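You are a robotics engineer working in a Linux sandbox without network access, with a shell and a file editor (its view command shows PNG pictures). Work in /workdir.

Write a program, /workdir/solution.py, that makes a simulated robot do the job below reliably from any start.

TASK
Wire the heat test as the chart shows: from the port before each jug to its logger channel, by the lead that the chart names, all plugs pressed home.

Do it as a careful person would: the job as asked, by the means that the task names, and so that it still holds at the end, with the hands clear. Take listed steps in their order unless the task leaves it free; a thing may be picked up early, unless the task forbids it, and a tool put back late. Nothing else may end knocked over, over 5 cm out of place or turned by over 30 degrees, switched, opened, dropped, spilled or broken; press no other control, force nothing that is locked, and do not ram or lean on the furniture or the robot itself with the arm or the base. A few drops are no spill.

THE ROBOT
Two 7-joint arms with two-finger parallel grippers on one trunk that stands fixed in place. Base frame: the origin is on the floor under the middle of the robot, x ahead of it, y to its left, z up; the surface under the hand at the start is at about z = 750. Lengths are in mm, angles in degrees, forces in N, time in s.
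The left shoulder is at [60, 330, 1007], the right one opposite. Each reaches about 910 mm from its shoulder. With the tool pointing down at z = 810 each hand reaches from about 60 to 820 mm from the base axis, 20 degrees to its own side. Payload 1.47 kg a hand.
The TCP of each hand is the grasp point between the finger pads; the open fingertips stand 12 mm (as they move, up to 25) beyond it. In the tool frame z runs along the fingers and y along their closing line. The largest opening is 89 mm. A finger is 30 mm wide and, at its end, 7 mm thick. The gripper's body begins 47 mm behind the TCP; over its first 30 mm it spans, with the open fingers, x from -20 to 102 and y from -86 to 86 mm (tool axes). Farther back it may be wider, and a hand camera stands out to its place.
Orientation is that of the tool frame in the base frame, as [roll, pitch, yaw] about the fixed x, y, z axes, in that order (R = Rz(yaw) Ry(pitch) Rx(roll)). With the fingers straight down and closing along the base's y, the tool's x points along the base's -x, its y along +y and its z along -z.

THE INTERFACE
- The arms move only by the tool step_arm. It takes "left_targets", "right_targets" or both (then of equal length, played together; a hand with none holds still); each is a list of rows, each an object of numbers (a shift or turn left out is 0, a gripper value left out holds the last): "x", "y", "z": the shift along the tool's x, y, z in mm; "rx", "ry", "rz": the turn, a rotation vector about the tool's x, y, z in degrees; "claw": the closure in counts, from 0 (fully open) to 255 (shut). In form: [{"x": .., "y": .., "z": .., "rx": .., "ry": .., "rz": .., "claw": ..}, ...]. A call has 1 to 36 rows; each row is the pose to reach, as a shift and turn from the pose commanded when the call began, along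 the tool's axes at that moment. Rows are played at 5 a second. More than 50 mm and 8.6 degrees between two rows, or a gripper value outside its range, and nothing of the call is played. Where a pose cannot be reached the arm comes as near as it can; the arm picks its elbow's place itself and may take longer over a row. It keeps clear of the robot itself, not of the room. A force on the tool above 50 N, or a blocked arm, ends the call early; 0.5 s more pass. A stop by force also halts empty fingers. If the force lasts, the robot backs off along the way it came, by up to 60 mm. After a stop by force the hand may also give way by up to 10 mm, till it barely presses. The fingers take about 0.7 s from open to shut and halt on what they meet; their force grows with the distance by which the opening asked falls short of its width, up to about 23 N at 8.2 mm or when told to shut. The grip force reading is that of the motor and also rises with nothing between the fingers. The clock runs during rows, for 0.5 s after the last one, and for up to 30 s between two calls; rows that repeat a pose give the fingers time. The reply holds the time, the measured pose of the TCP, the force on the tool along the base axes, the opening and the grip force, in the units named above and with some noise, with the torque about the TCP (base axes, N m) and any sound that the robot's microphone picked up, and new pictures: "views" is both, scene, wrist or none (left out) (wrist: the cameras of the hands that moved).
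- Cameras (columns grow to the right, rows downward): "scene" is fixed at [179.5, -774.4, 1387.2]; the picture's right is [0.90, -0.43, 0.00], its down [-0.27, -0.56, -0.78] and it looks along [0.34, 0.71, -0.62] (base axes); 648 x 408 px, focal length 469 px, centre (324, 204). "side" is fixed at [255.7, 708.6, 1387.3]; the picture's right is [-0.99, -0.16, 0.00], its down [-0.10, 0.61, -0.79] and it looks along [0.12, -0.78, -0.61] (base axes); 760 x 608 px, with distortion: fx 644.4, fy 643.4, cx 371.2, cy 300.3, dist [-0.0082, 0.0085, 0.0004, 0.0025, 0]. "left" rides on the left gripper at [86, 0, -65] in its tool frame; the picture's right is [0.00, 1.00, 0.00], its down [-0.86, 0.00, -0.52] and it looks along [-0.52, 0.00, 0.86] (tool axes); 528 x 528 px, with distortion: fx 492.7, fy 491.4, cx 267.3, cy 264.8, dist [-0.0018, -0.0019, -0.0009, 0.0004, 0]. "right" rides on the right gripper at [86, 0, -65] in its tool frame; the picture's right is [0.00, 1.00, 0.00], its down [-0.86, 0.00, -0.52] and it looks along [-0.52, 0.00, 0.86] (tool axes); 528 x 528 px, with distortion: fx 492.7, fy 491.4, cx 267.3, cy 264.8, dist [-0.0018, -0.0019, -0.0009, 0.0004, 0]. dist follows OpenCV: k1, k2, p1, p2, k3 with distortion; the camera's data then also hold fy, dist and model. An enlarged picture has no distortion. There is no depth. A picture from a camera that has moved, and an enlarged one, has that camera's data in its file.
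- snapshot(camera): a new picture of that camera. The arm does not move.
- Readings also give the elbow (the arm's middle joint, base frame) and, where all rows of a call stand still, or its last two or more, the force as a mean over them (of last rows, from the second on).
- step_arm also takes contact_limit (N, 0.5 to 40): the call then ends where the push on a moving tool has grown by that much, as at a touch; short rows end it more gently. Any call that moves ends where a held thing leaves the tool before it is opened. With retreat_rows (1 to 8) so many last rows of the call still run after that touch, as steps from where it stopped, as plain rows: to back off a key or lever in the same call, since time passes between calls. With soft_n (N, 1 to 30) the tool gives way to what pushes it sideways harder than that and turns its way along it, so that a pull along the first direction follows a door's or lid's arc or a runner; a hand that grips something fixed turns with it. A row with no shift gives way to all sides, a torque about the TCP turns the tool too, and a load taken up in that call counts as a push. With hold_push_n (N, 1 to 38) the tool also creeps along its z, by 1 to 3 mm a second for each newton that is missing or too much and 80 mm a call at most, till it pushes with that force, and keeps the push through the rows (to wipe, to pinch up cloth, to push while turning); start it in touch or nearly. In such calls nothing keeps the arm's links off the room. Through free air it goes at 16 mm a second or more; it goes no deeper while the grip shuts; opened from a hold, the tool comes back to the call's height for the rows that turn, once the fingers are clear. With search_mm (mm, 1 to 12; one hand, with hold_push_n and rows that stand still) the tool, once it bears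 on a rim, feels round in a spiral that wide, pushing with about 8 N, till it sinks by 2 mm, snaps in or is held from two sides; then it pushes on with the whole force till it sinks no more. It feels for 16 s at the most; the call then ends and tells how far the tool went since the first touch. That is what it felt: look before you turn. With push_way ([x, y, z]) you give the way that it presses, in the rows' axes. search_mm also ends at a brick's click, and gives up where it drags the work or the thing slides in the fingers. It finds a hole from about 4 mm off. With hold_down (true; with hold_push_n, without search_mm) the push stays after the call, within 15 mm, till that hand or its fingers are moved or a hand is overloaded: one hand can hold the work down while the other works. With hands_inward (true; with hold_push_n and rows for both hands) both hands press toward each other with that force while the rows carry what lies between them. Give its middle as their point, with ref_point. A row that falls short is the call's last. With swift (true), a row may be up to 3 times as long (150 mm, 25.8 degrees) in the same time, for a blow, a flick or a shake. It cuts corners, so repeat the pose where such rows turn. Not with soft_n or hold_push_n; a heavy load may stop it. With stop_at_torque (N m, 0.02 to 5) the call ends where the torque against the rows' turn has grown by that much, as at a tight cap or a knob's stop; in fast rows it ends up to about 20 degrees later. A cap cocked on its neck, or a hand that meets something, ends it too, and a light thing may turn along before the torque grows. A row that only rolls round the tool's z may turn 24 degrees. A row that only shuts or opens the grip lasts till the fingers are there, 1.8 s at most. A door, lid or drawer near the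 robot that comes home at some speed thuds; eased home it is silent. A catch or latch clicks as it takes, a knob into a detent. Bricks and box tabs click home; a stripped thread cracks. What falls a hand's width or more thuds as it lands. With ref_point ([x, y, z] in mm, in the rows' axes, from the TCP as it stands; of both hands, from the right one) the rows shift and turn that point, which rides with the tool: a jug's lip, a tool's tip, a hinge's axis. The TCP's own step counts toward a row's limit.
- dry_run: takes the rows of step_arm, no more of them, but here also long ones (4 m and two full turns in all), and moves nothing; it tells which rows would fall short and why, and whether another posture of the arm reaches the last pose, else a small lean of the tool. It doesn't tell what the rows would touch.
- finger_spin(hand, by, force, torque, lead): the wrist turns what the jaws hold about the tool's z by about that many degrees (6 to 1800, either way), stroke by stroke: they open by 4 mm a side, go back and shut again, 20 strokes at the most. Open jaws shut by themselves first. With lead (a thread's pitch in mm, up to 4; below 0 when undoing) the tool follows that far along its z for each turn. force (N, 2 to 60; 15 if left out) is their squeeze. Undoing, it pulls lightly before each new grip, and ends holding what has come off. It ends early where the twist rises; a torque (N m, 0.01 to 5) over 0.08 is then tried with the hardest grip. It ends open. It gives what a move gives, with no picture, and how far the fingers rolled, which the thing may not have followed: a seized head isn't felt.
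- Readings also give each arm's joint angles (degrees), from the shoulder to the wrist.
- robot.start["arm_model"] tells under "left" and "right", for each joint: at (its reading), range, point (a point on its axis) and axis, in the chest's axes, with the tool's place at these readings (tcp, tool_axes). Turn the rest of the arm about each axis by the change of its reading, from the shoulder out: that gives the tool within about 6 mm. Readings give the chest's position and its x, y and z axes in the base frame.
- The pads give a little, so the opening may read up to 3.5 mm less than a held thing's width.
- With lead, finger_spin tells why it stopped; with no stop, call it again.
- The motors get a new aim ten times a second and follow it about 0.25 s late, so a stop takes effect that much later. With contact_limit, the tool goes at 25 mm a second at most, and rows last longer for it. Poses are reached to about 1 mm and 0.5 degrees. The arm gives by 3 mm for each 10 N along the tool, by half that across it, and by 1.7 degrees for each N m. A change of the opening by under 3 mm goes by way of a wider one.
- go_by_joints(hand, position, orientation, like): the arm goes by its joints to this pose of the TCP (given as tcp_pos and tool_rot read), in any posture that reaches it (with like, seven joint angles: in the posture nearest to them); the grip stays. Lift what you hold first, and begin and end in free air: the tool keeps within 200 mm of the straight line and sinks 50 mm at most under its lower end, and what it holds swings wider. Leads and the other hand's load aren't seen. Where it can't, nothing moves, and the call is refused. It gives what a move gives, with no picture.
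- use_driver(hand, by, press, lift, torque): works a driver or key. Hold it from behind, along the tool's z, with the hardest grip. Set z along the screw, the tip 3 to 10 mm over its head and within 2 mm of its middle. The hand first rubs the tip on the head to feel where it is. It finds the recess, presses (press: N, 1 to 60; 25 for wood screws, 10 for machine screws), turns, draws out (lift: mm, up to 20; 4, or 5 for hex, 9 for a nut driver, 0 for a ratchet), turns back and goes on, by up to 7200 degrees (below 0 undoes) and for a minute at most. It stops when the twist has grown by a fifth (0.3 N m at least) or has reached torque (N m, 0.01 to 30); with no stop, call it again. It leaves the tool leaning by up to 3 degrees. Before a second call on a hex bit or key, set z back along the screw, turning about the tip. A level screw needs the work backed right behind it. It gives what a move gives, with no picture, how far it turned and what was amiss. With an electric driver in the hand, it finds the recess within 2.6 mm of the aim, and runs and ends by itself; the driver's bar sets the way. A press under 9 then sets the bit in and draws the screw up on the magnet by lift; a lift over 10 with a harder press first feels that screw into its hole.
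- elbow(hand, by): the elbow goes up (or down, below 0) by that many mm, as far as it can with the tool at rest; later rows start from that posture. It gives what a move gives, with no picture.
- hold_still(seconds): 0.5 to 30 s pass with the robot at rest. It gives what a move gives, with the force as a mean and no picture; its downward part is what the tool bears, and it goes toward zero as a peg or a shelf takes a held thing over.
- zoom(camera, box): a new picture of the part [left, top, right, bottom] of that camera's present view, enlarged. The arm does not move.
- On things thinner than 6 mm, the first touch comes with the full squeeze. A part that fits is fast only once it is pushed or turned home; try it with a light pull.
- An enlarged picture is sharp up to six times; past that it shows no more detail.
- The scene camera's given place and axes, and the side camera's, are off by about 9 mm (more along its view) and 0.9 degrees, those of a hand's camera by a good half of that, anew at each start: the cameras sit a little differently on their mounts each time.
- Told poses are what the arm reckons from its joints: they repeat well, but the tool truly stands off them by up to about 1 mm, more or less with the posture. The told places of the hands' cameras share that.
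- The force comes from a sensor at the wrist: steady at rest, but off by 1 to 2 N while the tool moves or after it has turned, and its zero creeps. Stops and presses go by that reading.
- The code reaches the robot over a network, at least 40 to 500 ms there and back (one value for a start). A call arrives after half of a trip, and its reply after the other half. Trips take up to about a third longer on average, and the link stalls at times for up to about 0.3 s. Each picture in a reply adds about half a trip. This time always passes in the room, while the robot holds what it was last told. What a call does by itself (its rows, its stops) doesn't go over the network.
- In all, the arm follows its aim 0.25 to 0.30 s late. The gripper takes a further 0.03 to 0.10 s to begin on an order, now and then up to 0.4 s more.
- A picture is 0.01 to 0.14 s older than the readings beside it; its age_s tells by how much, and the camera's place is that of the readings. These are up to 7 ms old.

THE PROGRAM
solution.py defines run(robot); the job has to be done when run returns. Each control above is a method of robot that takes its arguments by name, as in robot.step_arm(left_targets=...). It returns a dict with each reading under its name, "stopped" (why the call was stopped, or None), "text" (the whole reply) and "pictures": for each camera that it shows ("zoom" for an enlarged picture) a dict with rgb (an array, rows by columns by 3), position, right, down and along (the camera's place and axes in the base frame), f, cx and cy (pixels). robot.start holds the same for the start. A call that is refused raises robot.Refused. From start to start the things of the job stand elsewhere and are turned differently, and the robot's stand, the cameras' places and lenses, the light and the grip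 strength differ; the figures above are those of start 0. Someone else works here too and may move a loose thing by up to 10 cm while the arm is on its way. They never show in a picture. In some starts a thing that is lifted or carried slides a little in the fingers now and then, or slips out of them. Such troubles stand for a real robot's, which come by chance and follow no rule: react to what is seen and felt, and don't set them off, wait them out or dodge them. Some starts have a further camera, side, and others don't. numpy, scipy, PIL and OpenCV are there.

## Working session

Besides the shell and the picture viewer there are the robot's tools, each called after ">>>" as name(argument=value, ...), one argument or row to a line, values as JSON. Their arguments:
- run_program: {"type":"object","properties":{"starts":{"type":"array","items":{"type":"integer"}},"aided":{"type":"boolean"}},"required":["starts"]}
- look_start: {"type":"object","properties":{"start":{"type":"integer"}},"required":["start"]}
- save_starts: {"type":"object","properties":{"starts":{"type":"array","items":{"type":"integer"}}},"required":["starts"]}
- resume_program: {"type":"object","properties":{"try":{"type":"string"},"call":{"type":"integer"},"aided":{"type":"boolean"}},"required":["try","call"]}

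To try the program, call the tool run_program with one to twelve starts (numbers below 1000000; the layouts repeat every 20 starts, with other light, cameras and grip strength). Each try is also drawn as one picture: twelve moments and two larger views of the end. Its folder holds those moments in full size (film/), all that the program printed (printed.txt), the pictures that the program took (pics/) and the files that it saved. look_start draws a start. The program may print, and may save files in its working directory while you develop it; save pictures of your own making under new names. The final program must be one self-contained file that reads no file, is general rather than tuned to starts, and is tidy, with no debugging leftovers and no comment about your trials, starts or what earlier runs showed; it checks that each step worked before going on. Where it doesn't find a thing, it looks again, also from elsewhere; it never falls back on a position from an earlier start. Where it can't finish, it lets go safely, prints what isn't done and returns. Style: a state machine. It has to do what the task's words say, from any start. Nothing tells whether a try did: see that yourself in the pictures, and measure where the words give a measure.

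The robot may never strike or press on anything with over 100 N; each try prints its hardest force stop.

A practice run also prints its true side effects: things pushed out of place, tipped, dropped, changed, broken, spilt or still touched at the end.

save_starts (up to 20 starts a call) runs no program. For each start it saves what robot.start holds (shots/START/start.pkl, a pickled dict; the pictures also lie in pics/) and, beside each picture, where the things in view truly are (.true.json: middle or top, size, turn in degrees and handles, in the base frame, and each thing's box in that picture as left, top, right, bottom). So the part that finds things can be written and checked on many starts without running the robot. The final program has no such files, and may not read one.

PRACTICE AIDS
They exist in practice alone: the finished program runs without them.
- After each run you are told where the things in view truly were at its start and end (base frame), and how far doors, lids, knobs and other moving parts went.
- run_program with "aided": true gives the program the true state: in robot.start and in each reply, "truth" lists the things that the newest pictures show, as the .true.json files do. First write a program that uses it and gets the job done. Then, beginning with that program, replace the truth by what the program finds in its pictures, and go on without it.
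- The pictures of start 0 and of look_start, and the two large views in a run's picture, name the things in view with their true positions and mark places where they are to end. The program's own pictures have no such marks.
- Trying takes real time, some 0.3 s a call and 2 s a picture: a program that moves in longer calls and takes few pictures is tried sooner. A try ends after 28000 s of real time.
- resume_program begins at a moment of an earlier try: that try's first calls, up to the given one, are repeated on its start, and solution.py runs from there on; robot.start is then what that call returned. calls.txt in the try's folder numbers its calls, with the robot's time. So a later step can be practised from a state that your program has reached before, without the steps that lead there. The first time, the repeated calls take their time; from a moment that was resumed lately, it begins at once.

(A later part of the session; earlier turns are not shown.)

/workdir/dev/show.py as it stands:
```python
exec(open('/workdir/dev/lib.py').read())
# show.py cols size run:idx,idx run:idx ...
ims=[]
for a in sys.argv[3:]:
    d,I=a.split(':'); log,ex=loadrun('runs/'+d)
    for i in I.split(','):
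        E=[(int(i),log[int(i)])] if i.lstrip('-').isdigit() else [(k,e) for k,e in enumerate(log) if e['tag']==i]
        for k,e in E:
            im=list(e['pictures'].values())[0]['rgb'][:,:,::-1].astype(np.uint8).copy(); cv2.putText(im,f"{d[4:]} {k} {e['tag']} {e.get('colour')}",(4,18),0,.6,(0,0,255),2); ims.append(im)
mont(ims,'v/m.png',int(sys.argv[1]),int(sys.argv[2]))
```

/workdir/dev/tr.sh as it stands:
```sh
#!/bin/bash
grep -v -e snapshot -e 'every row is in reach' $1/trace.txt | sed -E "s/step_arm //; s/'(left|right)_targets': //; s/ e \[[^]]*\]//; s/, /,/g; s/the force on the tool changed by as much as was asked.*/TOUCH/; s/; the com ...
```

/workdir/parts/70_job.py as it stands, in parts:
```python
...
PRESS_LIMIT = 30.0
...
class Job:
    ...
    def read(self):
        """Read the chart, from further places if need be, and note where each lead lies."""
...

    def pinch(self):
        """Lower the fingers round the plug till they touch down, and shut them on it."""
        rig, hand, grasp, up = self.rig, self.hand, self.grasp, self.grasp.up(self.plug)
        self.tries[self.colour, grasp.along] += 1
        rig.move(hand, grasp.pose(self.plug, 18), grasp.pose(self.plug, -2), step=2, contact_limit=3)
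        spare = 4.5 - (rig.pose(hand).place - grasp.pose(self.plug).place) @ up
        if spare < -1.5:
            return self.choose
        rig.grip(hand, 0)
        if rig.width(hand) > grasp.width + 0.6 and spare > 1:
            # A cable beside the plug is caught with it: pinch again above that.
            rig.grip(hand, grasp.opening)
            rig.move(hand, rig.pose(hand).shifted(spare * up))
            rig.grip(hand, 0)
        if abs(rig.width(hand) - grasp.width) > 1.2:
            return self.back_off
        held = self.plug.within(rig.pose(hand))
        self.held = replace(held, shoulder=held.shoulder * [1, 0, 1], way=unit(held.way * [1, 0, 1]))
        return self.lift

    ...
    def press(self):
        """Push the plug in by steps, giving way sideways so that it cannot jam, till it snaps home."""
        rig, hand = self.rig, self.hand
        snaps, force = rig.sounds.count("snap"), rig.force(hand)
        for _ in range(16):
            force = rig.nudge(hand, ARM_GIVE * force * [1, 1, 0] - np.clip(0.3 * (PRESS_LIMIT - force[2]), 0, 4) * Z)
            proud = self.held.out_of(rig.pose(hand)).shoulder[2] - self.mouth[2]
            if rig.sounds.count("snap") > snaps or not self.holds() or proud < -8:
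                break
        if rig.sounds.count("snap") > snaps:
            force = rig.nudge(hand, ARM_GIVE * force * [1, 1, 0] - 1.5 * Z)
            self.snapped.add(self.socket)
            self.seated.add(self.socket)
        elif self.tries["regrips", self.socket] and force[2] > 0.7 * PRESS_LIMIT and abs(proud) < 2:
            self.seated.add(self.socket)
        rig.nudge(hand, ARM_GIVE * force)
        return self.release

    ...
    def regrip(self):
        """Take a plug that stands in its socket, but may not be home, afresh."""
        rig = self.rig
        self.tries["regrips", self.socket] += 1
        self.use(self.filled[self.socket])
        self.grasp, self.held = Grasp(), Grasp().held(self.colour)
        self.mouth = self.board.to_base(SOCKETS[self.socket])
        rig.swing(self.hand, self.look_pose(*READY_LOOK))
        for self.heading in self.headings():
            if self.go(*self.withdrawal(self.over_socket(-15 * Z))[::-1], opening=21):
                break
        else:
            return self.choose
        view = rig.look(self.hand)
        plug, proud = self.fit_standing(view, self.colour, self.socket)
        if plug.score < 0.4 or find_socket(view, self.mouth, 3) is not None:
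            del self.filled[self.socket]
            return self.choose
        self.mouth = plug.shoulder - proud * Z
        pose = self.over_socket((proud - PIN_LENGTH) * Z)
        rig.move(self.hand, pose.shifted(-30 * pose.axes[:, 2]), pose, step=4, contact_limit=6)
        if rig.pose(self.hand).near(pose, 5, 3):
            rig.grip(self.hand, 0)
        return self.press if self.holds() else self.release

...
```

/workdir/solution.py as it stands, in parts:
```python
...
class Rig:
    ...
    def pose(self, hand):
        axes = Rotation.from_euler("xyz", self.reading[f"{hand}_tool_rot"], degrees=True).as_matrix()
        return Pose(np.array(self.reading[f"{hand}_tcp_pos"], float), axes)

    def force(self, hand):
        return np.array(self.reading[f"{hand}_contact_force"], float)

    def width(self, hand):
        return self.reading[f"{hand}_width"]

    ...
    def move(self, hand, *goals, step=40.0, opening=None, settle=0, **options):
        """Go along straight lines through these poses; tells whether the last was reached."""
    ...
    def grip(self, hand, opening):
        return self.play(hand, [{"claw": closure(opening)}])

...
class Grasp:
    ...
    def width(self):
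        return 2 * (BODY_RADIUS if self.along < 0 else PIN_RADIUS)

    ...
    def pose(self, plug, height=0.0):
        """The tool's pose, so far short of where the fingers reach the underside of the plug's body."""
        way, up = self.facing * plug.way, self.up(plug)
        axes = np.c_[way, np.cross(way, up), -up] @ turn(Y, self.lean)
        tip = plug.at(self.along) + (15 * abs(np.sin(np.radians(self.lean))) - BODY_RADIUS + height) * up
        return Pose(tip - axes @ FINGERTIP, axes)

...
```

View /workdir/v/m.png

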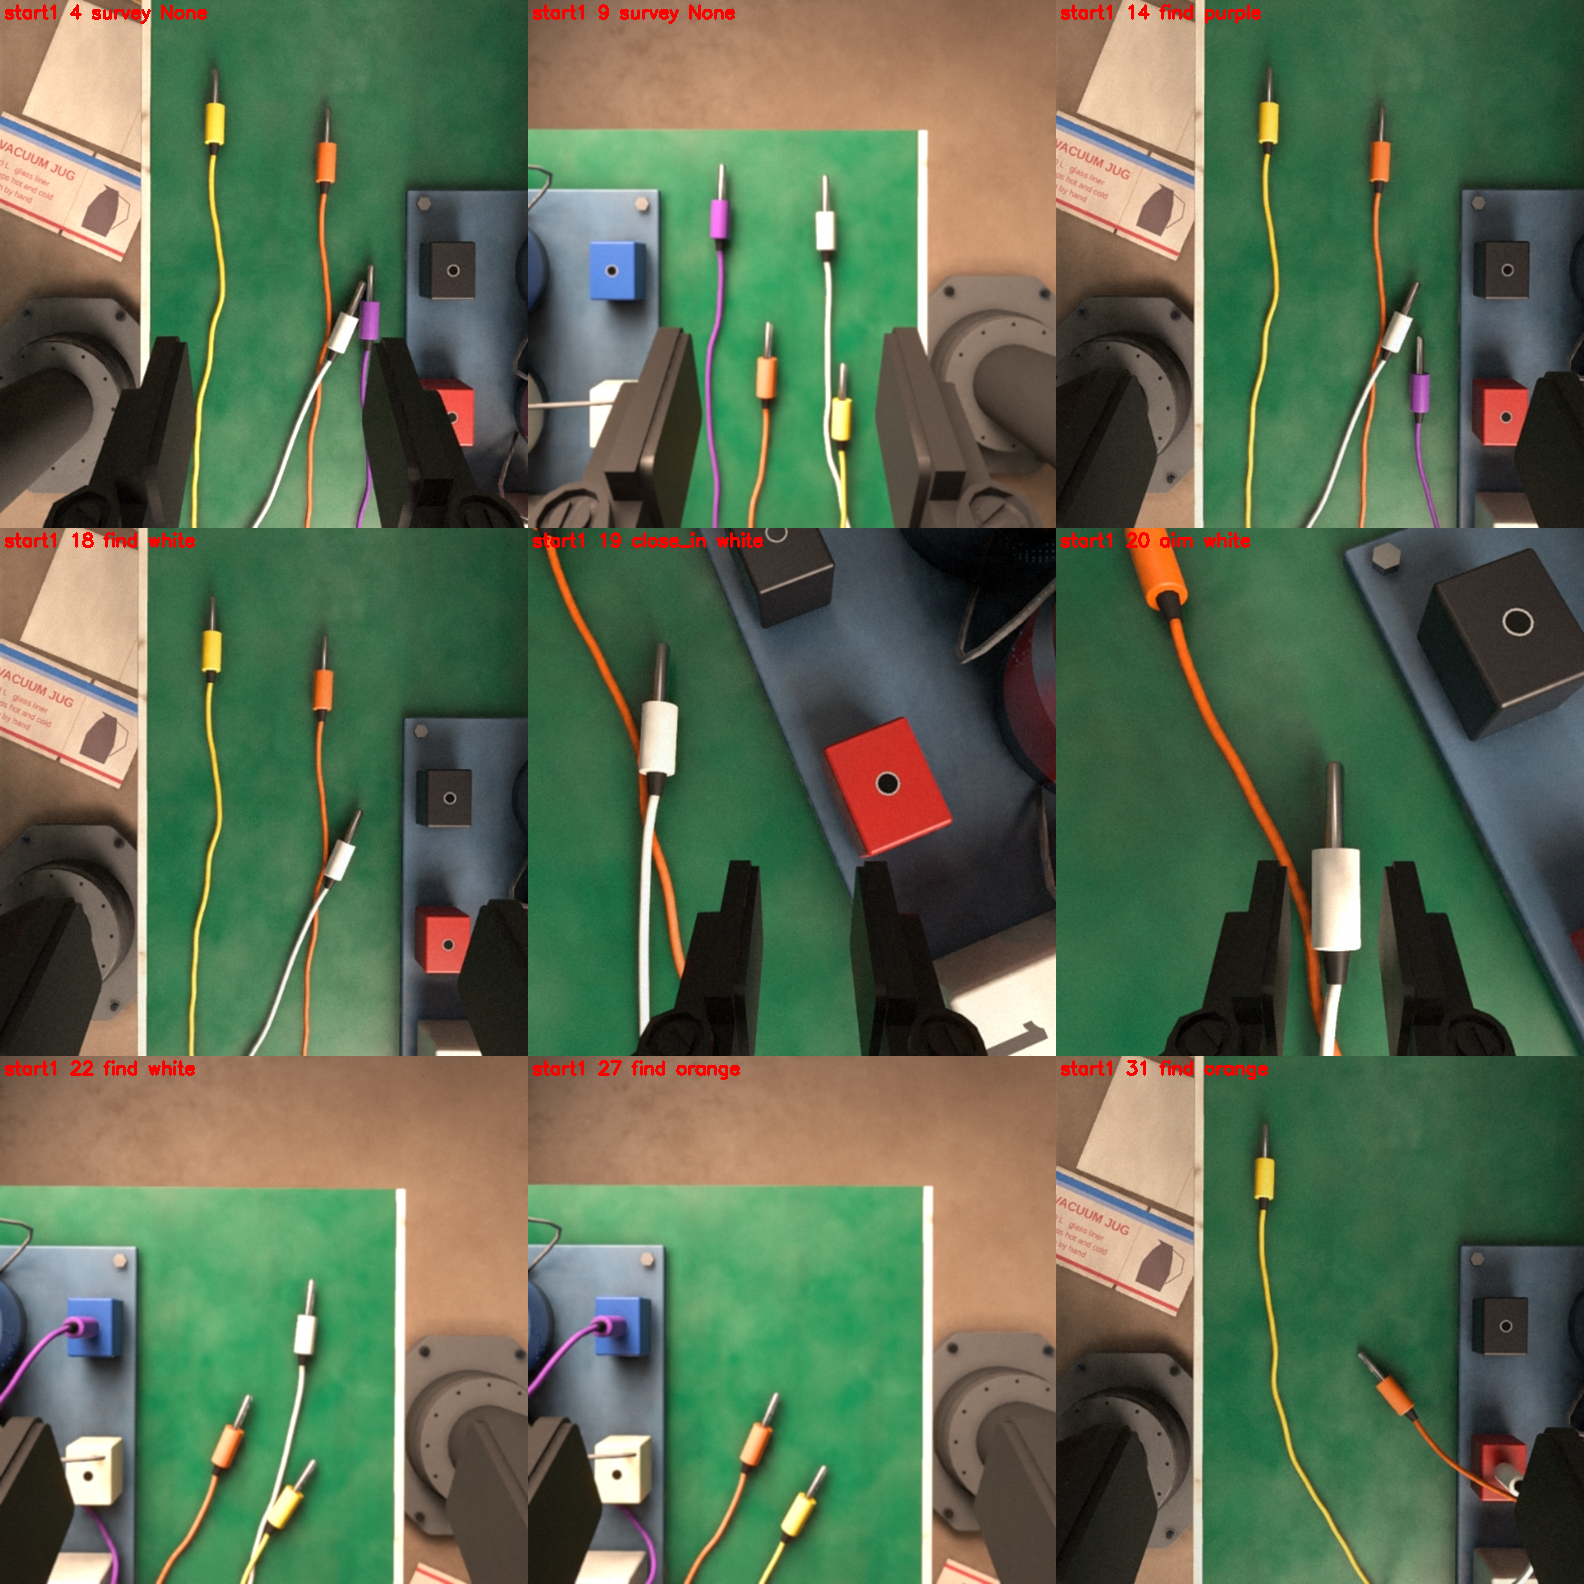

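```bash
cd /workdir; for r in runs/010_*; do echo $r; dev/tr.sh $r 200 | sed -E 's/ q \[[^]]*\]//' | awk '/^== pinch/{c=$3; f=1; next} /^==/{f=0} f{print c, $0}' | sed -E "s/'contact_limit': //" | cut -c1-140; done | awk 'NR<45'; sed -n 170,187p /tmp/t1 | sed -E 's/ q \[[^]]*\]//'; grep -n . runs/010_start1/calls.txt | sed -n 108,120p | cut -c1-150
```

```text
runs/010_start1
purple 50 right {14,3} t 68.8 [515.3,-269.0,778.2] [180.0,-44.9,-92.3] F [0.5,0.2,0.3] w 22.9 ["stopped in row 14 (right hand): TOUCH
purple 51 right {1} t 70.3 [515.1,-269.0,778.3] [179.9,-45.0,-92.3] F [-0.1,0.0,0.7] w 14.7 
purple 86 left {14,3} t 121.2 [529.7,187.5,778.2] [-179.8,-44.9,89.5] F [-0.1,-0.3,0.4] w 22.9 ["stopped in row 14 (left hand): TOUCH
purple 87 left {1} t 122.2 [529.7,187.5,778.3] [-179.8,-44.9,89.5] F [0.2,-0.1,0.0] w 14.7 
white 118 left {14,3} t 165.5 [503.6,237.4,778.5] [180.0,-44.8,67.2] F [0.2,0.2,0.9] w 23.1 ["stopped in row 14 (left hand): TOUCH
white 119 left {1} t 166.7 [503.7,237.4,778.6] [180.0,-44.8,67.2] F [0.3,-0.2,0.7] w 14.7 
white 151 right {12,3} t 213.6 [430.4,-223.4,778.1] [179.9,-44.9,-96.7] F [-0.1,0.2,0.3] w 22.5 ["stopped in row 12 (right hand): TOUCH
white 152 right {1} t 214.6 [430.4,-223.4,778.4] [179.9,-45.0,-96.7] F [0.0,-0.1,1.2] w 15.1 
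orange 194 right {13,3} t 271.7 [497.4,-134.6,778.3] [179.8,-44.9,-112.9] F [0.3,0.2,1.2] w 22.5 
orange 195 right {1} t 272.7 [497.5,-134.7,778.4] [179.8,-44.9,-113.4] F [0.0,-0.3,0.1] w 14.7 
orange 230 left {14,3} t 323.4 [520.4,236.8,782.4] [-179.9,-35.0,130.0] F [-0.5,-0.4,0.3] w 22.5 
orange 231 left {1} t 324.4 [520.4,236.7,782.5] [-180.0,-35.0,130.0] F [-0.5,-0.2,0.3] w 14.7 
yellow 297 left {12,3} t 420.2 [403.6,402.8,778.3] [179.9,-45.0,87.6] F [0.3,0.3,0.4] w 23.1 ["stopped in row 12 (left hand): TOUCH
yellow 298 left {1} t 421.2 [403.7,402.5,778.6] [179.9,-45.0,87.6] F [0.5,-0.5,0.9] w 14.7 
yellow 331 right {13,3} t 468.6 [461.2,-79.0,778.4] [-179.7,-45.0,-119.6] F [0.2,-0.3,0.9] w 23.1 ["stopped in row 13 (right hand): TOUCH
yellow 332 right {1} t 469.6 [461.1,-78.9,778.4] [-179.7,-45.0,-119.6] F [0.4,0.2,0.5] w 14.7 
runs/010_start14
purple 50 right {15,3} t 88.0 [535.2,-326.4,777.4] [179.8,-45.1,-89.4] F [-0.3,0.4,0.3] w 22.8 ["stopped in row 15 (right hand): TOUCH
purple 51 right {1} t 89.4 [534.9,-326.6,777.5] [179.7,-45.1,-89.4] F [-0.6,-0.2,0.8] w 14.8 
purple 83 left {13,3} t 149.1 [532.3,136.9,778.4] [-179.9,-45.0,87.2] F [-0.4,0.2,0.8] w 23.1 ["stopped in row 13 (left hand): TOUCH
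purple 84 left {1} t 150.5 [532.3,136.8,778.6] [-179.9,-45.0,87.2] F [0.2,0.0,0.6] w 14.8 
orange 117 right {12,3} t 210.1 [469.2,-216.8,777.7] [180.0,-45.0,-91.8] F [-0.1,-0.1,0.4] w 23.6 ["stopped in row 12 (right hand): TOUCH
orange 118 right {1} t 211.5 [469.1,-216.8,777.7] [180.0,-45.0,-91.8] F [0.0,0.2,0.1] w 14.8 
orange 150 left {13,3} t 269.9 [483.3,242.0,778.3] [-180.0,-45.0,101.7] F [0.3,0.0,0.0] w 23.1 ["stopped in row 13 (left hand): TOUCH
orange 151 left {1} t 271.3 [483.4,242.2,778.5] [180.0,-45.1,101.7] F [0.4,-0.2,0.3] w 14.8 
white 183 left {12,3} t 328.6 [428.6,197.8,778.3] [-179.9,-45.1,91.1] F [-0.3,0.2,0.3] w 23.1 ["stopped in row 12 (left hand): TOUCH
white 184 left {1} t 330.3 [428.6,197.8,778.3] [-179.9,-45.0,91.1] F [-0.2,-0.1,-0.1] w 14.8 
white 216 right {14,3} t 387.9 [450.0,-277.4,777.8] [-179.9,-44.9,-108.3] F [0.1,0.2,0.2] w 22.8 ["stopped in row 14 (right hand): TOUCH
white 217 right {1} t 389.3 [449.9,-277.4,777.8] [-179.8,-44.8,-108.3] F [-0.1,-0.2,-0.1] w 14.8 
yellow 263 left {12,3} t 474.4 [388.7,320.0,778.3] [-180.0,-44.9,91.2] F [0.4,-0.3,0.4] w 23.1 ["stopped in row 12 (left hand): TOUCH
yellow 264 left {1} t 475.7 [388.6,320.0,778.4] [-180.0,-44.9,91.2] F [-0.1,0.1,0.6] w 14.8 
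yellow 296 right {14,3} t 533.9 [409.8,-151.2,778.0] [179.6,-45.0,-114.6] F [-0.2,-0.1,0.9] w 23.1 ["stopped in row 14 (right hand): TOUCH
yellow 297 right {1} t 535.2 [409.7,-151.2,778.0] [179.5,-45.0,-114.6] F [-0.3,-0.1,0.4] w 14.8 
runs/010_start7
purple 50 right {15,3} t 75.2 [379.1,-144.7,778.6] [-179.9,-45.1,-90.2] F [0.0,0.0,0.3] w 22.4 ['heard: rip',"stopped in row 15 (right hand)
purple 51 right {1} t 76.6 [379.0,-144.7,778.6] [-179.8,-45.0,-90.3] F [0.0,-0.1,0.0] w 14.8 
purple 83 left {12,3} t 125.0 [372.3,236.6,778.5] [179.6,-44.8,88.6] F [-0.2,-0.3,0.6] w 23.2 ["stopped in row 12 (left hand): TOUCH
purple 84 left {1} t 126.1 [372.4,236.5,778.7] [179.6,-44.8,88.6] F [0.4,-0.3,1.1] w 14.8 
orange 117 right {12,3} t 176.4 [333.9,-168.3,778.5] [179.8,-45.0,-90.5] F [-0.1,0.2,0.4] w 22.4 ["stopped in row 12 (right hand): TOUCH
orange 118 right {1} t 177.6 [334.0,-168.3,778.6] [179.8,-44.9,-90.5] F [0.3,-0.2,0.5] w 14.8 
orange 155 left {12,3} t 237.8 [287.5,399.7,778.2] [179.8,-44.7,-71.2] F [0.0,-0.8,0.5] w 11.6 ["stopped in row 12 (left hand): TOUCH
orange 156 left {1} t 238.9 [287.3,399.8,778.2] [179.8,-44.7,-71.2] F [-0.1,-0.3,-0.1] w 6.4 
orange 175 left {13,3} t 264.9 [343.3,302.0,781.7] [-180.0,-45.2,93.7] F [0.0,-0.1,2.0] w 22.8 ["stopped in row 13 (left hand): TOUCH
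     fit orange [-120.8  346.4    7.1] head -94 tilt 87.8 s 0.89 moved [ 1.2  1.4 -0.4] err [  0.1 -20.6  -0.4] tilt 90
     fit orange [-284.3  277.7    8.4] head 109 tilt 92.6 s 0.74 moved [ 0.7 -0.4  0.9] err [-162.   -99.5    0.4] tilt 90
     fit orange [-268.8  279.6    6.8] head 81 tilt 87.5 s 0.72 moved [-1.5  0.8 -0.7] err [-148.8  -97.7   -0.7] tilt 90
== close_in white left 7 
112 left {8} t 159.6 [540.2,154.6,853.8] [-179.6,-40.7,67.4] F [0.2,-0.3,-0.3] w 23.1 
     fit white [-101.   238.     9.2] head 67 tilt 90.2 s 1.07 moved [-0.1  0.5  2.9] err [-0.1 -0.5  1.5] tilt 90
== plan white left 7 
116 left {5} t 161.8 [503.4,236.4,801.6] [-180.0,-44.9,67.2] F [0.0,-0.2,-0.4] w 23.5 
== aim white left 7 
     fit white [-101.5  238.8    7.4] head 67 tilt 90.9 s 1.03 moved [-0.5  0.8 -1.8] err [-0.6  0.3 -0.4] tilt 90
== pinch white left 7 
118 left {14,'contact_limit': 3} t 165.5 [503.6,237.4,778.5] [180.0,-44.8,67.2] F [0.2,0.2,0.9] w 23.1 ["stopped in row 14 (left hand): TOUC
119 left {1} t 166.7 [503.7,237.4,778.6] [180.0,-44.8,67.2] F [0.3,-0.2,0.7] w 14.7 
== lift white left 7 
120 left {3} t 167.9 [497.2,222.9,829.0] [180.0,-44.8,67.1] F [-0.1,-0.1,-0.5] w 14.7 
== carry white left 7 
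122 left {20} t 172.8 [571.3,206.2,873.5] [-179.9,45.2,148.2] F [0.0,0.1,0.4] w 14.7 
== align white left 7 
108:108 153.9 s dry_run
109:109 154.9 s step_arm
110:110 154.9 s snapshot
111:111 157.4 s dry_run
112:112 159.6 s step_arm
113:113 159.7 s snapshot
114:114 160.1 s dry_run
115:115 160.2 s dry_run
116:116 161.8 s step_arm
117:117 161.9 s snapshot
118:118 165.5 s step_arm
119:119 166.7 s step_arm
120:120 167.9 s step_arm
```

```bash
cd /workdir; python - <<'E'
p='parts/70_job.py'; s=open(p).read()
a=s.index('    def pinch(self):'); b=s.index('        if abs(rig.width(hand) - grasp.width) > 1.2:')
s=s[:a]+'''    def pinch(self):
        """Lower the fingers round the plug, narrow them so that no cable gets in, touch down and shut them."""
        rig, hand, grasp, up = self.rig, self.hand, self.grasp, self.grasp.up(self.plug)
        self.tries[self.colour, grasp.along] += 1
        rig.move(hand, grasp.pose(self.plug, 18), grasp.pose(self.plug, 5.5), step=2, contact_limit=3)
        rig.grip(hand, grasp.width + 1.5)
        rig.move(hand, grasp.pose(self.plug, -2), step=1.5, contact_limit=3)
        if (rig.pose(hand).place - grasp.pose(self.plug).place) @ up > 6:
            return self.back_off
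        rig.grip(hand, 0)
'''+s[b:]
s=s.replace('''        elif self.tries["regrips", self.socket] and force[2] > 0.7 * PRESS_LIMIT and abs(proud) < 2:
            self.seated.add(self.socket)
''','')
s=s.replace('''            del self.filled[self.socket]
            return self.choose
''','''            del self.filled[self.socket]
            return self.choose
        if proud < 1.2 and self.tries["regrips", self.socket] % 2 == 0:
            self.seated.add(self.socket)  # pressed twice and flush, though no snap was heard
            return self.choose
''')
open(p,'w').write(s)
E
cat parts/*.py dev/tap.py > solution.py; python -c "import solution"
```

```text
(no output)
```

>>> run_program(
  starts=[1,11,15,17,18,19],
  aided=true,
)

```text
start 1: the program ran to its end; ended at 604 s after 477 calls; force stops 0; side effects: none; picture: runs/011_start1/film.png
truly, at the start (base frame, mm): yellow lead middle [405.0, 148.0, 753.0]; yellow plug middle [407.0, 432.0, 757.0], turned 178.0 degrees; yellow plug middle [416.0, -136.0, 758.0], turned -5.0 degrees; white lead middle [438.0, -6.0, 754.0]; white plug middle [515.0, 263.0, 757.0], turned 157.0 degrees; white plug middle [429.0, -286.0, 757.0], turned 1.0 degrees; orange lead middle [489.0, 116.0, 753.0]; orange plug middle [497.0, 401.0, 757.0], turned -2.0 degrees; orange plug middle [476.0, -169.0, 757.0], turned 177.0 degrees; purple lead middle [523.0, -11.0, 753.0]; purple plug middle [533.0, 274.0, 757.0], turned 177.0 degrees; purple plug middle [513.0, -295.0, 757.0], turned -2.0 degrees
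truly, at the end (base frame, mm): yellow lead middle [577.0, 178.0, 812.0]; yellow plug middle [589.0, 305.0, 793.0], turned -41.0 degrees; yellow plug middle [617.0, 75.0, 809.0], turned -157.0 degrees; white lead middle [553.0, 86.0, 794.0]; white plug middle [474.0, 289.0, 758.0], turned -171.0 degrees; white plug middle [472.0, -90.0, 758.0], turned -43.0 degrees; orange lead middle [589.0, 3.0, 821.0]; orange plug middle [617.0, 105.0, 809.0], turned -6.0 degrees; orange plug middle [589.0, -135.0, 793.0], turned -139.0 degrees; purple lead middle [612.0, -97.0, 826.0]; purple plug middle [617.0, 15.0, 809.0], turned -21.0 degrees; purple plug middle [589.0, -245.0, 793.0], turned -138.0 degrees
Not done: the white lead is not home in its jug's port.
Not done: the white lead is not home in channel 5.
survey read choose 
purple OK; purple OK; white close_in plan aim pinch back_off choose 
white close_in plan aim pinch lift lay_down choose 
white close_in plan aim choose 
white close_in plan aim choose 
white close_in plan aim choose 
orange OK; orange OK; yellow OK; yellow OK; white close_in plan aim choose 
white close_in plan aim choose 
white close_in plan aim choose 
white close_in plan aim choose 
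white close_in plan aim choose 
white close_in plan aim choose 
white close_in plan aim choose 
white close_in plan aim choose 
white close_in plan aim choose 
white close_in plan aim choose 
white close_in plan aim choose inspect finish | t 603.5 calls 477 pics 84 {'rip': 4, 'snap': 6}

start 11: the program ran to its end; ended at 587 s after 362 calls; force stops 0; side effects: none; picture: runs/011_start11/film.png
truly, at the start (base frame, mm): yellow lead middle [430.0, 53.0, 753.0]; yellow plug middle [440.0, 337.0, 757.0], turned 179.0 degrees; yellow plug middle [427.0, -232.0, 757.0], turned 7.0 degrees; white lead middle [413.0, -54.0, 753.0]; white plug middle [427.0, 228.0, 757.0], turned 0.0 degrees; white plug middle [387.0, -336.0, 757.0], turned 175.0 degrees; orange lead middle [468.0, -37.0, 753.0]; orange plug middle [470.0, 248.0, 757.0], turned 0.0 degrees; orange plug middle [461.0, -322.0, 757.0], turned 179.0 degrees; purple lead middle [524.0, -9.0, 753.0]; purple plug middle [527.0, 276.0, 757.0], turned -1.0 degrees; purple plug middle [516.0, -294.0, 757.0], turned 178.0 degrees
truly, at the end (base frame, mm): yellow lead middle [613.0, 139.0, 825.0]; yellow plug middle [589.0, 255.0, 793.0], turned -41.0 degrees; yellow plug middle [617.0, 25.0, 809.0], turned -157.0 degrees; white lead middle [611.0, 31.0, 849.0]; white plug middle [589.0, 145.0, 796.0], turned -148.0 degrees; white plug middle [617.0, -65.0, 809.0], turned -31.0 degrees; orange lead middle [575.0, -47.0, 811.0]; orange plug middle [617.0, 55.0, 809.0], turned -5.0 degrees; orange plug middle [589.0, -185.0, 793.0], turned -156.0 degrees; purple lead middle [614.0, -151.0, 826.0]; purple plug middle [617.0, -35.0, 809.0], turned -7.0 degrees; purple plug middle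 [589.0, -295.0, 793.0], turned -155.0 degrees; brass guide bush middle [690.0, 660.0, 763.0], turned -90.0 degrees; grey spacer middle [670.0, 790.0, 772.0], turned -90.0 degrees
survey read choose 
purple OK; purple OK; orange OK; orange OK; yellow OK; yellow OK; white OK; white close_in plan aim pinch lift lay_down choose 
white OK inspect finish | t 587.0 calls 362 pics 47 {'rip': 4, 'snap': 8}

start 15: the program ran to its end; ended at 567 s after 330 calls; force stops 0; side effects: none; picture: runs/011_start15/film.png
truly, at the start (base frame, mm): yellow lead middle [287.0, 77.0, 753.0]; yellow plug middle [291.0, 362.0, 757.0], turned -1.0 degrees; yellow plug middle [278.0, -208.0, 757.0], turned 178.0 degrees; white lead middle [325.0, 91.0, 753.0]; white plug middle [331.0, 376.0, 757.0], turned -1.0 degrees; white plug middle [315.0, -194.0, 757.0], turned 178.0 degrees; orange lead middle [427.0, 179.0, 753.0]; orange plug middle [425.0, 452.0, 757.0], turned -169.0 degrees; orange plug middle [391.0, -94.0, 758.0], turned -31.0 degrees; purple lead middle [434.0, 32.0, 756.0]; purple plug middle [395.0, 285.0, 757.0], turned 35.0 degrees; purple plug middle [416.0, -246.0, 757.0], turned 179.0 degrees; wiring chart middle [805.0, 53.0, 926.0], turned -89.0 degrees
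truly, at the end (base frame, mm): yellow lead middle [490.0, 216.0, 825.0]; yellow plug middle [489.0, 355.0, 793.0], turned -23.0 degrees; yellow plug middle [517.0, 125.0, 809.0], turned -174.0 degrees; white lead middle [513.0, 94.0, 834.0]; white plug middle [489.0, 245.0, 793.0], turned -23.0 degrees; white plug middle [517.0, 35.0, 809.0], turned -174.0 degrees; orange lead middle [500.0, 64.0, 824.0]; orange plug middle [517.0, 155.0, 809.0], turned -5.0 degrees; orange plug middle [489.0, -85.0, 793.0], turned -136.0 degrees; purple lead middle [502.0, -34.0, 838.0]; purple plug middle [517.0, 65.0, 809.0], turned 13.0 degrees; purple plug middle [489.0, -195.0, 793.0], turned -156.0 degrees; brass guide bush middle [590.0, 760.0, 763.0], turned -90.0 degrees; brass guide bush middle [650.0, 760.0, 763.0], turned -90.0 degrees; grey spacer middle [570.0, 890.0, 772.0], turned -90.0 degrees
survey read choose 
orange OK; orange OK; purple OK; purple OK; white OK; white OK; yellow OK; yellow OK inspect finish | t 566.9 calls 330 pics 44 {'rip': 4, 'snap': 8}

start 17: the program ran to its end; ended at 502 s after 328 calls; force stops 1, the hardest at 50 N; side effects: none; picture: runs/011_start17/film.png
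truly, at the start (base frame, mm): yellow lead middle [254.0, -48.0, 753.0]; yellow plug middle [241.0, 237.0, 757.0], turned 3.0 degrees; yellow plug middle [262.0, -332.0, 757.0], turned -178.0 degrees; white lead middle [288.0, -165.0, 753.0]; white plug middle [289.0, 120.0, 757.0], turned 0.0 degrees; white plug middle [283.0, -450.0, 757.0], turned 179.0 degrees; orange lead middle [339.0, -1.0, 753.0]; orange plug middle [344.0, 284.0, 757.0], turned -1.0 degrees; orange plug middle [329.0, -286.0, 757.0], turned 178.0 degrees; purple lead middle [353.0, -162.0, 753.0]; purple plug middle [372.0, 122.0, 757.0], turned -4.0 degrees; purple plug middle [329.0, -446.0, 757.0], turned 175.0 degrees; wiring chart middle [781.0, -130.0, 926.0], turned -92.0 degrees
truly, at the end (base frame, mm): yellow lead middle [440.0, 14.0, 828.0]; yellow plug middle [439.0, 155.0, 793.0], turned -23.0 degrees; yellow plug middle [467.0, -75.0, 809.0], turned 168.0 degrees; white lead middle [444.0, -89.0, 824.0]; white plug middle [439.0, 45.0, 793.0], turned -25.0 degrees; white plug middle [467.0, -165.0, 809.0], turned 169.0 degrees; orange lead middle [434.0, -147.0, 820.0]; orange plug middle [467.0, -45.0, 809.0], turned -5.0 degrees; orange plug middle [439.0, -285.0, 793.0], turned -158.0 degrees; purple lead middle [463.0, -250.0, 826.0]; purple plug middle [467.0, -135.0, 809.0], turned -6.0 degrees; purple plug middle [439.0, -395.0, 793.0], turned -157.0 degrees; grey spacer middle [520.0, 690.0, 772.0], turned -90.0 degrees; brass guide bush middle [540.0, 560.0, 763.0], turned -90.0 degrees; grey spacer middle [595.0, 690.0, 772.0], turned -90.0 degrees; brass guide bush middle [600.0, 560.0, 763.0], turned -90.0 degrees
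survey read choose 
purple OK; purple OK; orange OK; orange OK; white OK; white OK; yellow OK; yellow OK inspect finish | t 501.5 calls 328 pics 44 {'rip': 3, 'snap': 8}

start 18: the program ran to its end; ended at 661 s after 495 calls; force stops 0; side effects: none; picture: runs/011_start18/film.png
truly, at the start (base frame, mm): yellow lead middle [327.0, 8.0, 753.0]; yellow plug middle [321.0, 293.0, 757.0], turned 1.0 degrees; yellow plug middle [327.0, -277.0, 757.0], turned -180.0 degrees; white lead middle [392.0, -23.0, 754.0]; white plug middle [384.0, 260.0, 757.0], turned 179.0 degrees; white plug middle [471.0, -286.0, 758.0], turned 33.0 degrees; orange lead middle [401.0, -122.0, 753.0]; orange plug middle [434.0, 161.0, 757.0], turned -7.0 degrees; orange plug middle [361.0, -404.0, 757.0], turned 172.0 degrees; purple lead middle [465.0, -30.0, 753.0]; purple plug middle [479.0, 255.0, 757.0], turned -3.0 degrees; purple plug middle [447.0, -314.0, 757.0], turned 176.0 degrees
truly, at the end (base frame, mm): yellow lead middle [532.0, 63.0, 831.0]; yellow plug middle [539.0, 205.0, 793.0], turned -25.0 degrees; yellow plug middle [567.0, -25.0, 809.0], turned 167.0 degrees; white lead middle [465.0, -60.0, 780.0]; white plug middle [539.0, 95.0, 793.0], turned 13.0 degrees; white plug middle [412.0, -321.0, 758.0], turned 161.0 degrees; orange lead middle [535.0, -99.0, 820.0]; orange plug middle [567.0, 5.0, 809.0], turned -6.0 degrees; orange plug middle [539.0, -235.0, 793.0], turned -158.0 degrees; purple lead middle [510.0, -214.0, 806.0]; purple plug middle [567.0, -85.0, 809.0], turned -25.0 degrees; purple plug middle [539.0, -345.0, 793.0], turned -146.0 degrees
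Not done: the white lead is not home in channel 5.
survey read choose 
purple OK; purple OK; white OK; white close_in plan choose 
white close_in plan choose 
orange OK; orange OK; yellow OK; yellow OK; white close_in plan aim pinch back_off choose 
white close_in plan aim pinch back_off choose 
white close_in plan aim pinch lift lay_down choose 
white close_in plan aim pinch lift lay_down choose 
white close_in plan aim pinch lift lay_down choose 
white close_in plan aim pinch lift lay_down choose 
white close_in plan aim pinch lift lay_down choose 
white close_in plan aim pinch lift lay_down choose 
white close_in plan aim pinch lift lay_down choose inspect finish | t 660.7 calls 495 pics 71 {'rip': 4, 'snap': 7}

start 19: the program ran to its end; ended at 576 s after 374 calls; force stops 0; side effects: none; picture: runs/011_start19/film.png
truly, at the start (base frame, mm): yellow lead middle [371.0, 106.0, 753.0]; yellow plug middle [389.0, 390.0, 757.0], turned -3.0 degrees; yellow plug middle [347.0, -178.0, 757.0], turned 175.0 degrees; white lead middle [374.0, -31.0, 753.0]; white plug middle [341.0, 250.0, 757.0], turned -161.0 degrees; white plug middle [373.0, -316.0, 757.0], turned -1.0 degrees; orange lead middle [417.0, -5.0, 753.0]; orange plug middle [422.0, 280.0, 757.0], turned -1.0 degrees; orange plug middle [407.0, -290.0, 757.0], turned 178.0 degrees; purple lead middle [477.0, 32.0, 753.0]; purple plug middle [479.0, 317.0, 757.0], turned 0.0 degrees; purple plug middle [471.0, -253.0, 757.0], turned 179.0 degrees
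truly, at the end (base frame, mm): yellow lead middle [517.0, 103.0, 803.0]; yellow plug middle [539.0, 255.0, 793.0], turned -24.0 degrees; yellow plug middle [567.0, 25.0, 809.0], turned -156.0 degrees; white lead middle [538.0, 18.0, 822.0]; white plug middle [539.0, 145.0, 793.0], turned -168.0 degrees; white plug middle [567.0, -65.0, 809.0], turned -11.0 degrees; orange lead middle [535.0, -45.0, 823.0]; orange plug middle [567.0, 55.0, 809.0], turned -5.0 degrees; orange plug middle [539.0, -185.0, 793.0], turned -156.0 degrees; purple lead middle [563.0, -151.0, 826.0]; purple plug middle [567.0, -35.0, 809.0], turned -5.0 degrees; purple plug middle [539.0, -295.0, 793.0], turned -157.0 degrees; brass guide bush middle [640.0, 660.0, 763.0], turned -90.0 degrees; grey spacer middle [620.0, 790.0, 772.0], turned -90.0 degrees; brass guide bush middle [700.0, 660.0, 763.0], turned -90.0 degrees
survey read choose 
purple close_in plan aim pinch lift lay_down choose 
purple OK; purple OK; yellow OK; yellow OK; white OK; white close_in plan aim pinch lift lay_down choose 
white OK; orange OK; orange OK inspect finish | t 575.7 calls 374 pics 50 {'rip': 4, 'snap': 8}
```

```bash
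cd /workdir; cat > dev/t.sh <<'E'
#!/bin/bash
dev/tr.sh runs/$1 400 | sed -E "s/ q \[[^]]*\]//; s/'contact_limit': /c/; s/stopped in row [0-9]+ \((left|right) hand\): //" | cut -c1-${2:-150}
E
chmod +x dev/t.sh; dev/t.sh 011_start1 | awk '/^== close_in white/{f=1} f{print}' | head -75 | grep -v 'fit \(orange\|yellow\|purple\)'; python dev/show.py 4 480 011_start1:20,21,23,24,25,26,27,28
```

```text
== close_in white left 7 
120 left {8} t 162.8 [540.1,151.1,853.5] [179.9,-40.8,67.3] F [0.1,-0.4,-0.5] w 23.1 
     fit white [-101.1  237.8    9.3] head 67 tilt 90.5 s 1.07 moved [-0.1  0.5  2.9] err [-0.2 -0.4  1.3] tilt 90
== plan white left 7 
122 left {8} t 167.9 [540.0,152.2,1030.7] [179.8,-40.7,67.4] F [0.4,-0.1,-0.4] w 23.1 
123 go_by_joints left {} t 173.1 [477.3,286.2,1070.0] [-163.0,-43.7,-125.3] F [-0.1,0.0,0.0] w 23.1 
125 left {8} t 175.4 [512.3,283.7,799.5] [-163.3,-43.8,-124.7] F [0.2,0.2,0.0] w 20.8 
== aim white left 7 Grasp(along=-4,lean=45,facing=-1,roll=-12,spare=6)
     fit white [-100.6  239.     8.6] head 67 tilt 90.0 s 0.98 moved [ 0.4  1.2 -0.6] err [0.3 0.8 0.6] tilt 90
== pinch white left 7 
127 left {10,c3} t 178.5 [518.0,283.4,783.5] [-163.3,-43.7,-124.6] F [0.2,0.2,0.1] w 20.8 
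128 left {1} t 179.5 [518.0,283.4,783.5] [-163.3,-43.7,-124.6] F [-0.1,0.2,0.0] w 15.5 
129 left {6,c3} t 180.9 [517.8,283.4,780.5] [-163.3,-43.7,-124.6] F [-0.4,0.0,0.2] w 15.5 ["TOUCH
130 left {1} t 181.9 [518.4,283.9,781.7] [-163.2,-43.8,-124.7] F [0.6,0.8,2.6] w 6.3 
== back_off white left 7 
131 left {1} t 182.9 [518.2,283.1,781.0] [-163.4,-43.8,-124.4] F [0.7,-0.4,0.8] w 20.8 
== choose white left 7 
== find white left None 
132 left {10} t 185.5 [517.7,282.4,1029.5] [-163.5,-43.7,-124.3] F [0.0,0.0,-0.3] w 20.8 
133 go_by_joints left {} t 190.4 [458.0,269.3,1048.3] [180.0,-31.2,90.2] F [-0.1,-0.2,-0.4] w 20.8 
135 left {2} t 191.5 [457.7,269.2,1049.5] [180.0,-31.2,90.1] F [-0.1,-0.5,-0.8] w 88.8 
     fit white [-100.9  236.9    5.9] head 67 tilt 85.1 s 1.13 moved [-0.1  0.8 -1.6] err [-0.1 -0.3 -1.7] tilt 90
     fit white [-113.4  210.2    7.9] head -118 tilt 91.1 s 0.9 moved [-0.3  0.2  0.4] err [ -8.2 -18.1  -0.1] tilt 90
== close_in white left 7 
138 left {8} t 196.2 [538.1,153.0,854.3] [179.9,-40.0,66.8] F [-0.3,-0.1,-0.1] w 23.1 
     fit white [-100.9  237.6    9. ] head 66 tilt 90.2 s 1.09 moved [0.  0.7 3.2] err [-0.1  0.3  1. ] tilt 90
== plan white left 7 
140 left {8} t 202.3 [538.4,152.9,1030.6] [179.8,-39.9,66.8] F [0.2,-0.4,-0.6] w 23.1 
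141 go_by_joints left {} t 206.4 [495.6,287.7,1069.8] [-180.0,-25.2,-113.4] F [0.1,-0.3,0.1] w 23.1 
143 left {8} t 208.8 [526.6,288.1,801.8] [-179.8,-24.9,-113.6] F [-0.2,0.0,-0.6] w 11.1 
== aim white left 7 Grasp(along=12,lean=25,facing=-1,roll=0,spare=6)
     fit white [-100.5  238.3    9. ] head 67 tilt 88.5 s 1.02 moved [0.4 0.8 0. ] err [0.4 1.1 1.1] tilt 90
== pinch white left 7 
145 left {9,c3} t 211.5 [526.4,288.7,785.2] [179.7,-24.8,-113.4] F [-0.2,0.0,0.2] w 11.1 
146 left {1} t 212.3 [526.4,288.8,785.3] [179.7,-24.8,-113.4] F [-0.1,0.0,0.1] w 6.7 
147 left {5,c3} t 214.3 [526.3,288.5,779.3] [-179.8,-25.4,-113.1] F [0.0,-0.2,0.4] w 6.7 ["TOUCH
148 left {1} t 215.3 [526.3,288.5,779.5] [-179.8,-25.4,-113.1] F [0.4,-0.4,0.5] w 6.3 
== lift white left 7 
149 left {3} t 216.5 [519.9,274.0,828.1] [179.8,-25.1,-112.8] F [0.1,-0.3,0.0] w 6.3 
== lay_down white left 7 
151 left {6} t 218.6 [462.3,317.4,802.0] [-179.8,-25.6,-90.0] F [-0.1,-0.2,-0.6] w 6.3 
152 left {11,c3} t 221.1 [463.5,317.2,779.6] [-179.9,-25.6,-90.0] F [-0.2,0.0,0.1] w 6.3 ["TOUCH
153 left {1} t 222.1 [463.4,317.2,779.7] [-179.7,-25.4,-90.0] F [0.0,0.1,-0.2] w 12.0 
== choose white left 7 
== find white left None 
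154 left {11} t 224.9 [464.2,316.7,1029.6] [-179.7,-25.3,-90.0] F [0.2,0.4,0.0] w 12.0 
155 go_by_joints left {} t 228.7 [457.7,269.1,1048.9] [-179.8,-31.3,90.0] F [0.7,0.3,-0.2] w 12.0 
157 left {2} t 230.3 [457.9,269.5,1049.1] [179.8,-31.1,90.2] F [-0.1,-0.2,-0.3] w 88.4 
     fit white [-156.4  265.     7.4] head 91 tilt 89.4 s 1.18 moved [-0.5  0.  -0.1] err [ 0.5  0.2 -0.5] tilt 90
     fit white [-156.7  235.     7.4] head -92 tilt 90.3 s 0.98 moved [-0.6  0.  -0.1] err [  0.3 -19.7  -0.6] tilt 90
== close_in white left 7 
160 left {7} t 234.1 [528.5,192.6,848.6] [-179.8,-44.5,91.3] F [0.2,0.1,-0.1] w 23.1 
     fit white [-156.9  265.     8.5] head 91 tilt 92.3 s 1.1 moved [-0.4 -0.   1.1] err [0.1 0.2 0.3] tilt 90
== plan white left 7 
164 left {5} t 236.5 [461.5,261.7,799.6] [179.9,-44.9,91.2] F [0.2,-0.1,-0.3] w 23.1 
== aim white left 7 
     fit white [-157.5  265.4    7.3] head 91 tilt 92.6 s 1.01 moved [-0.6  0.4 -0.6] err [-0.7  0.6 -0.9] tilt 90
== choose white left 7 
```

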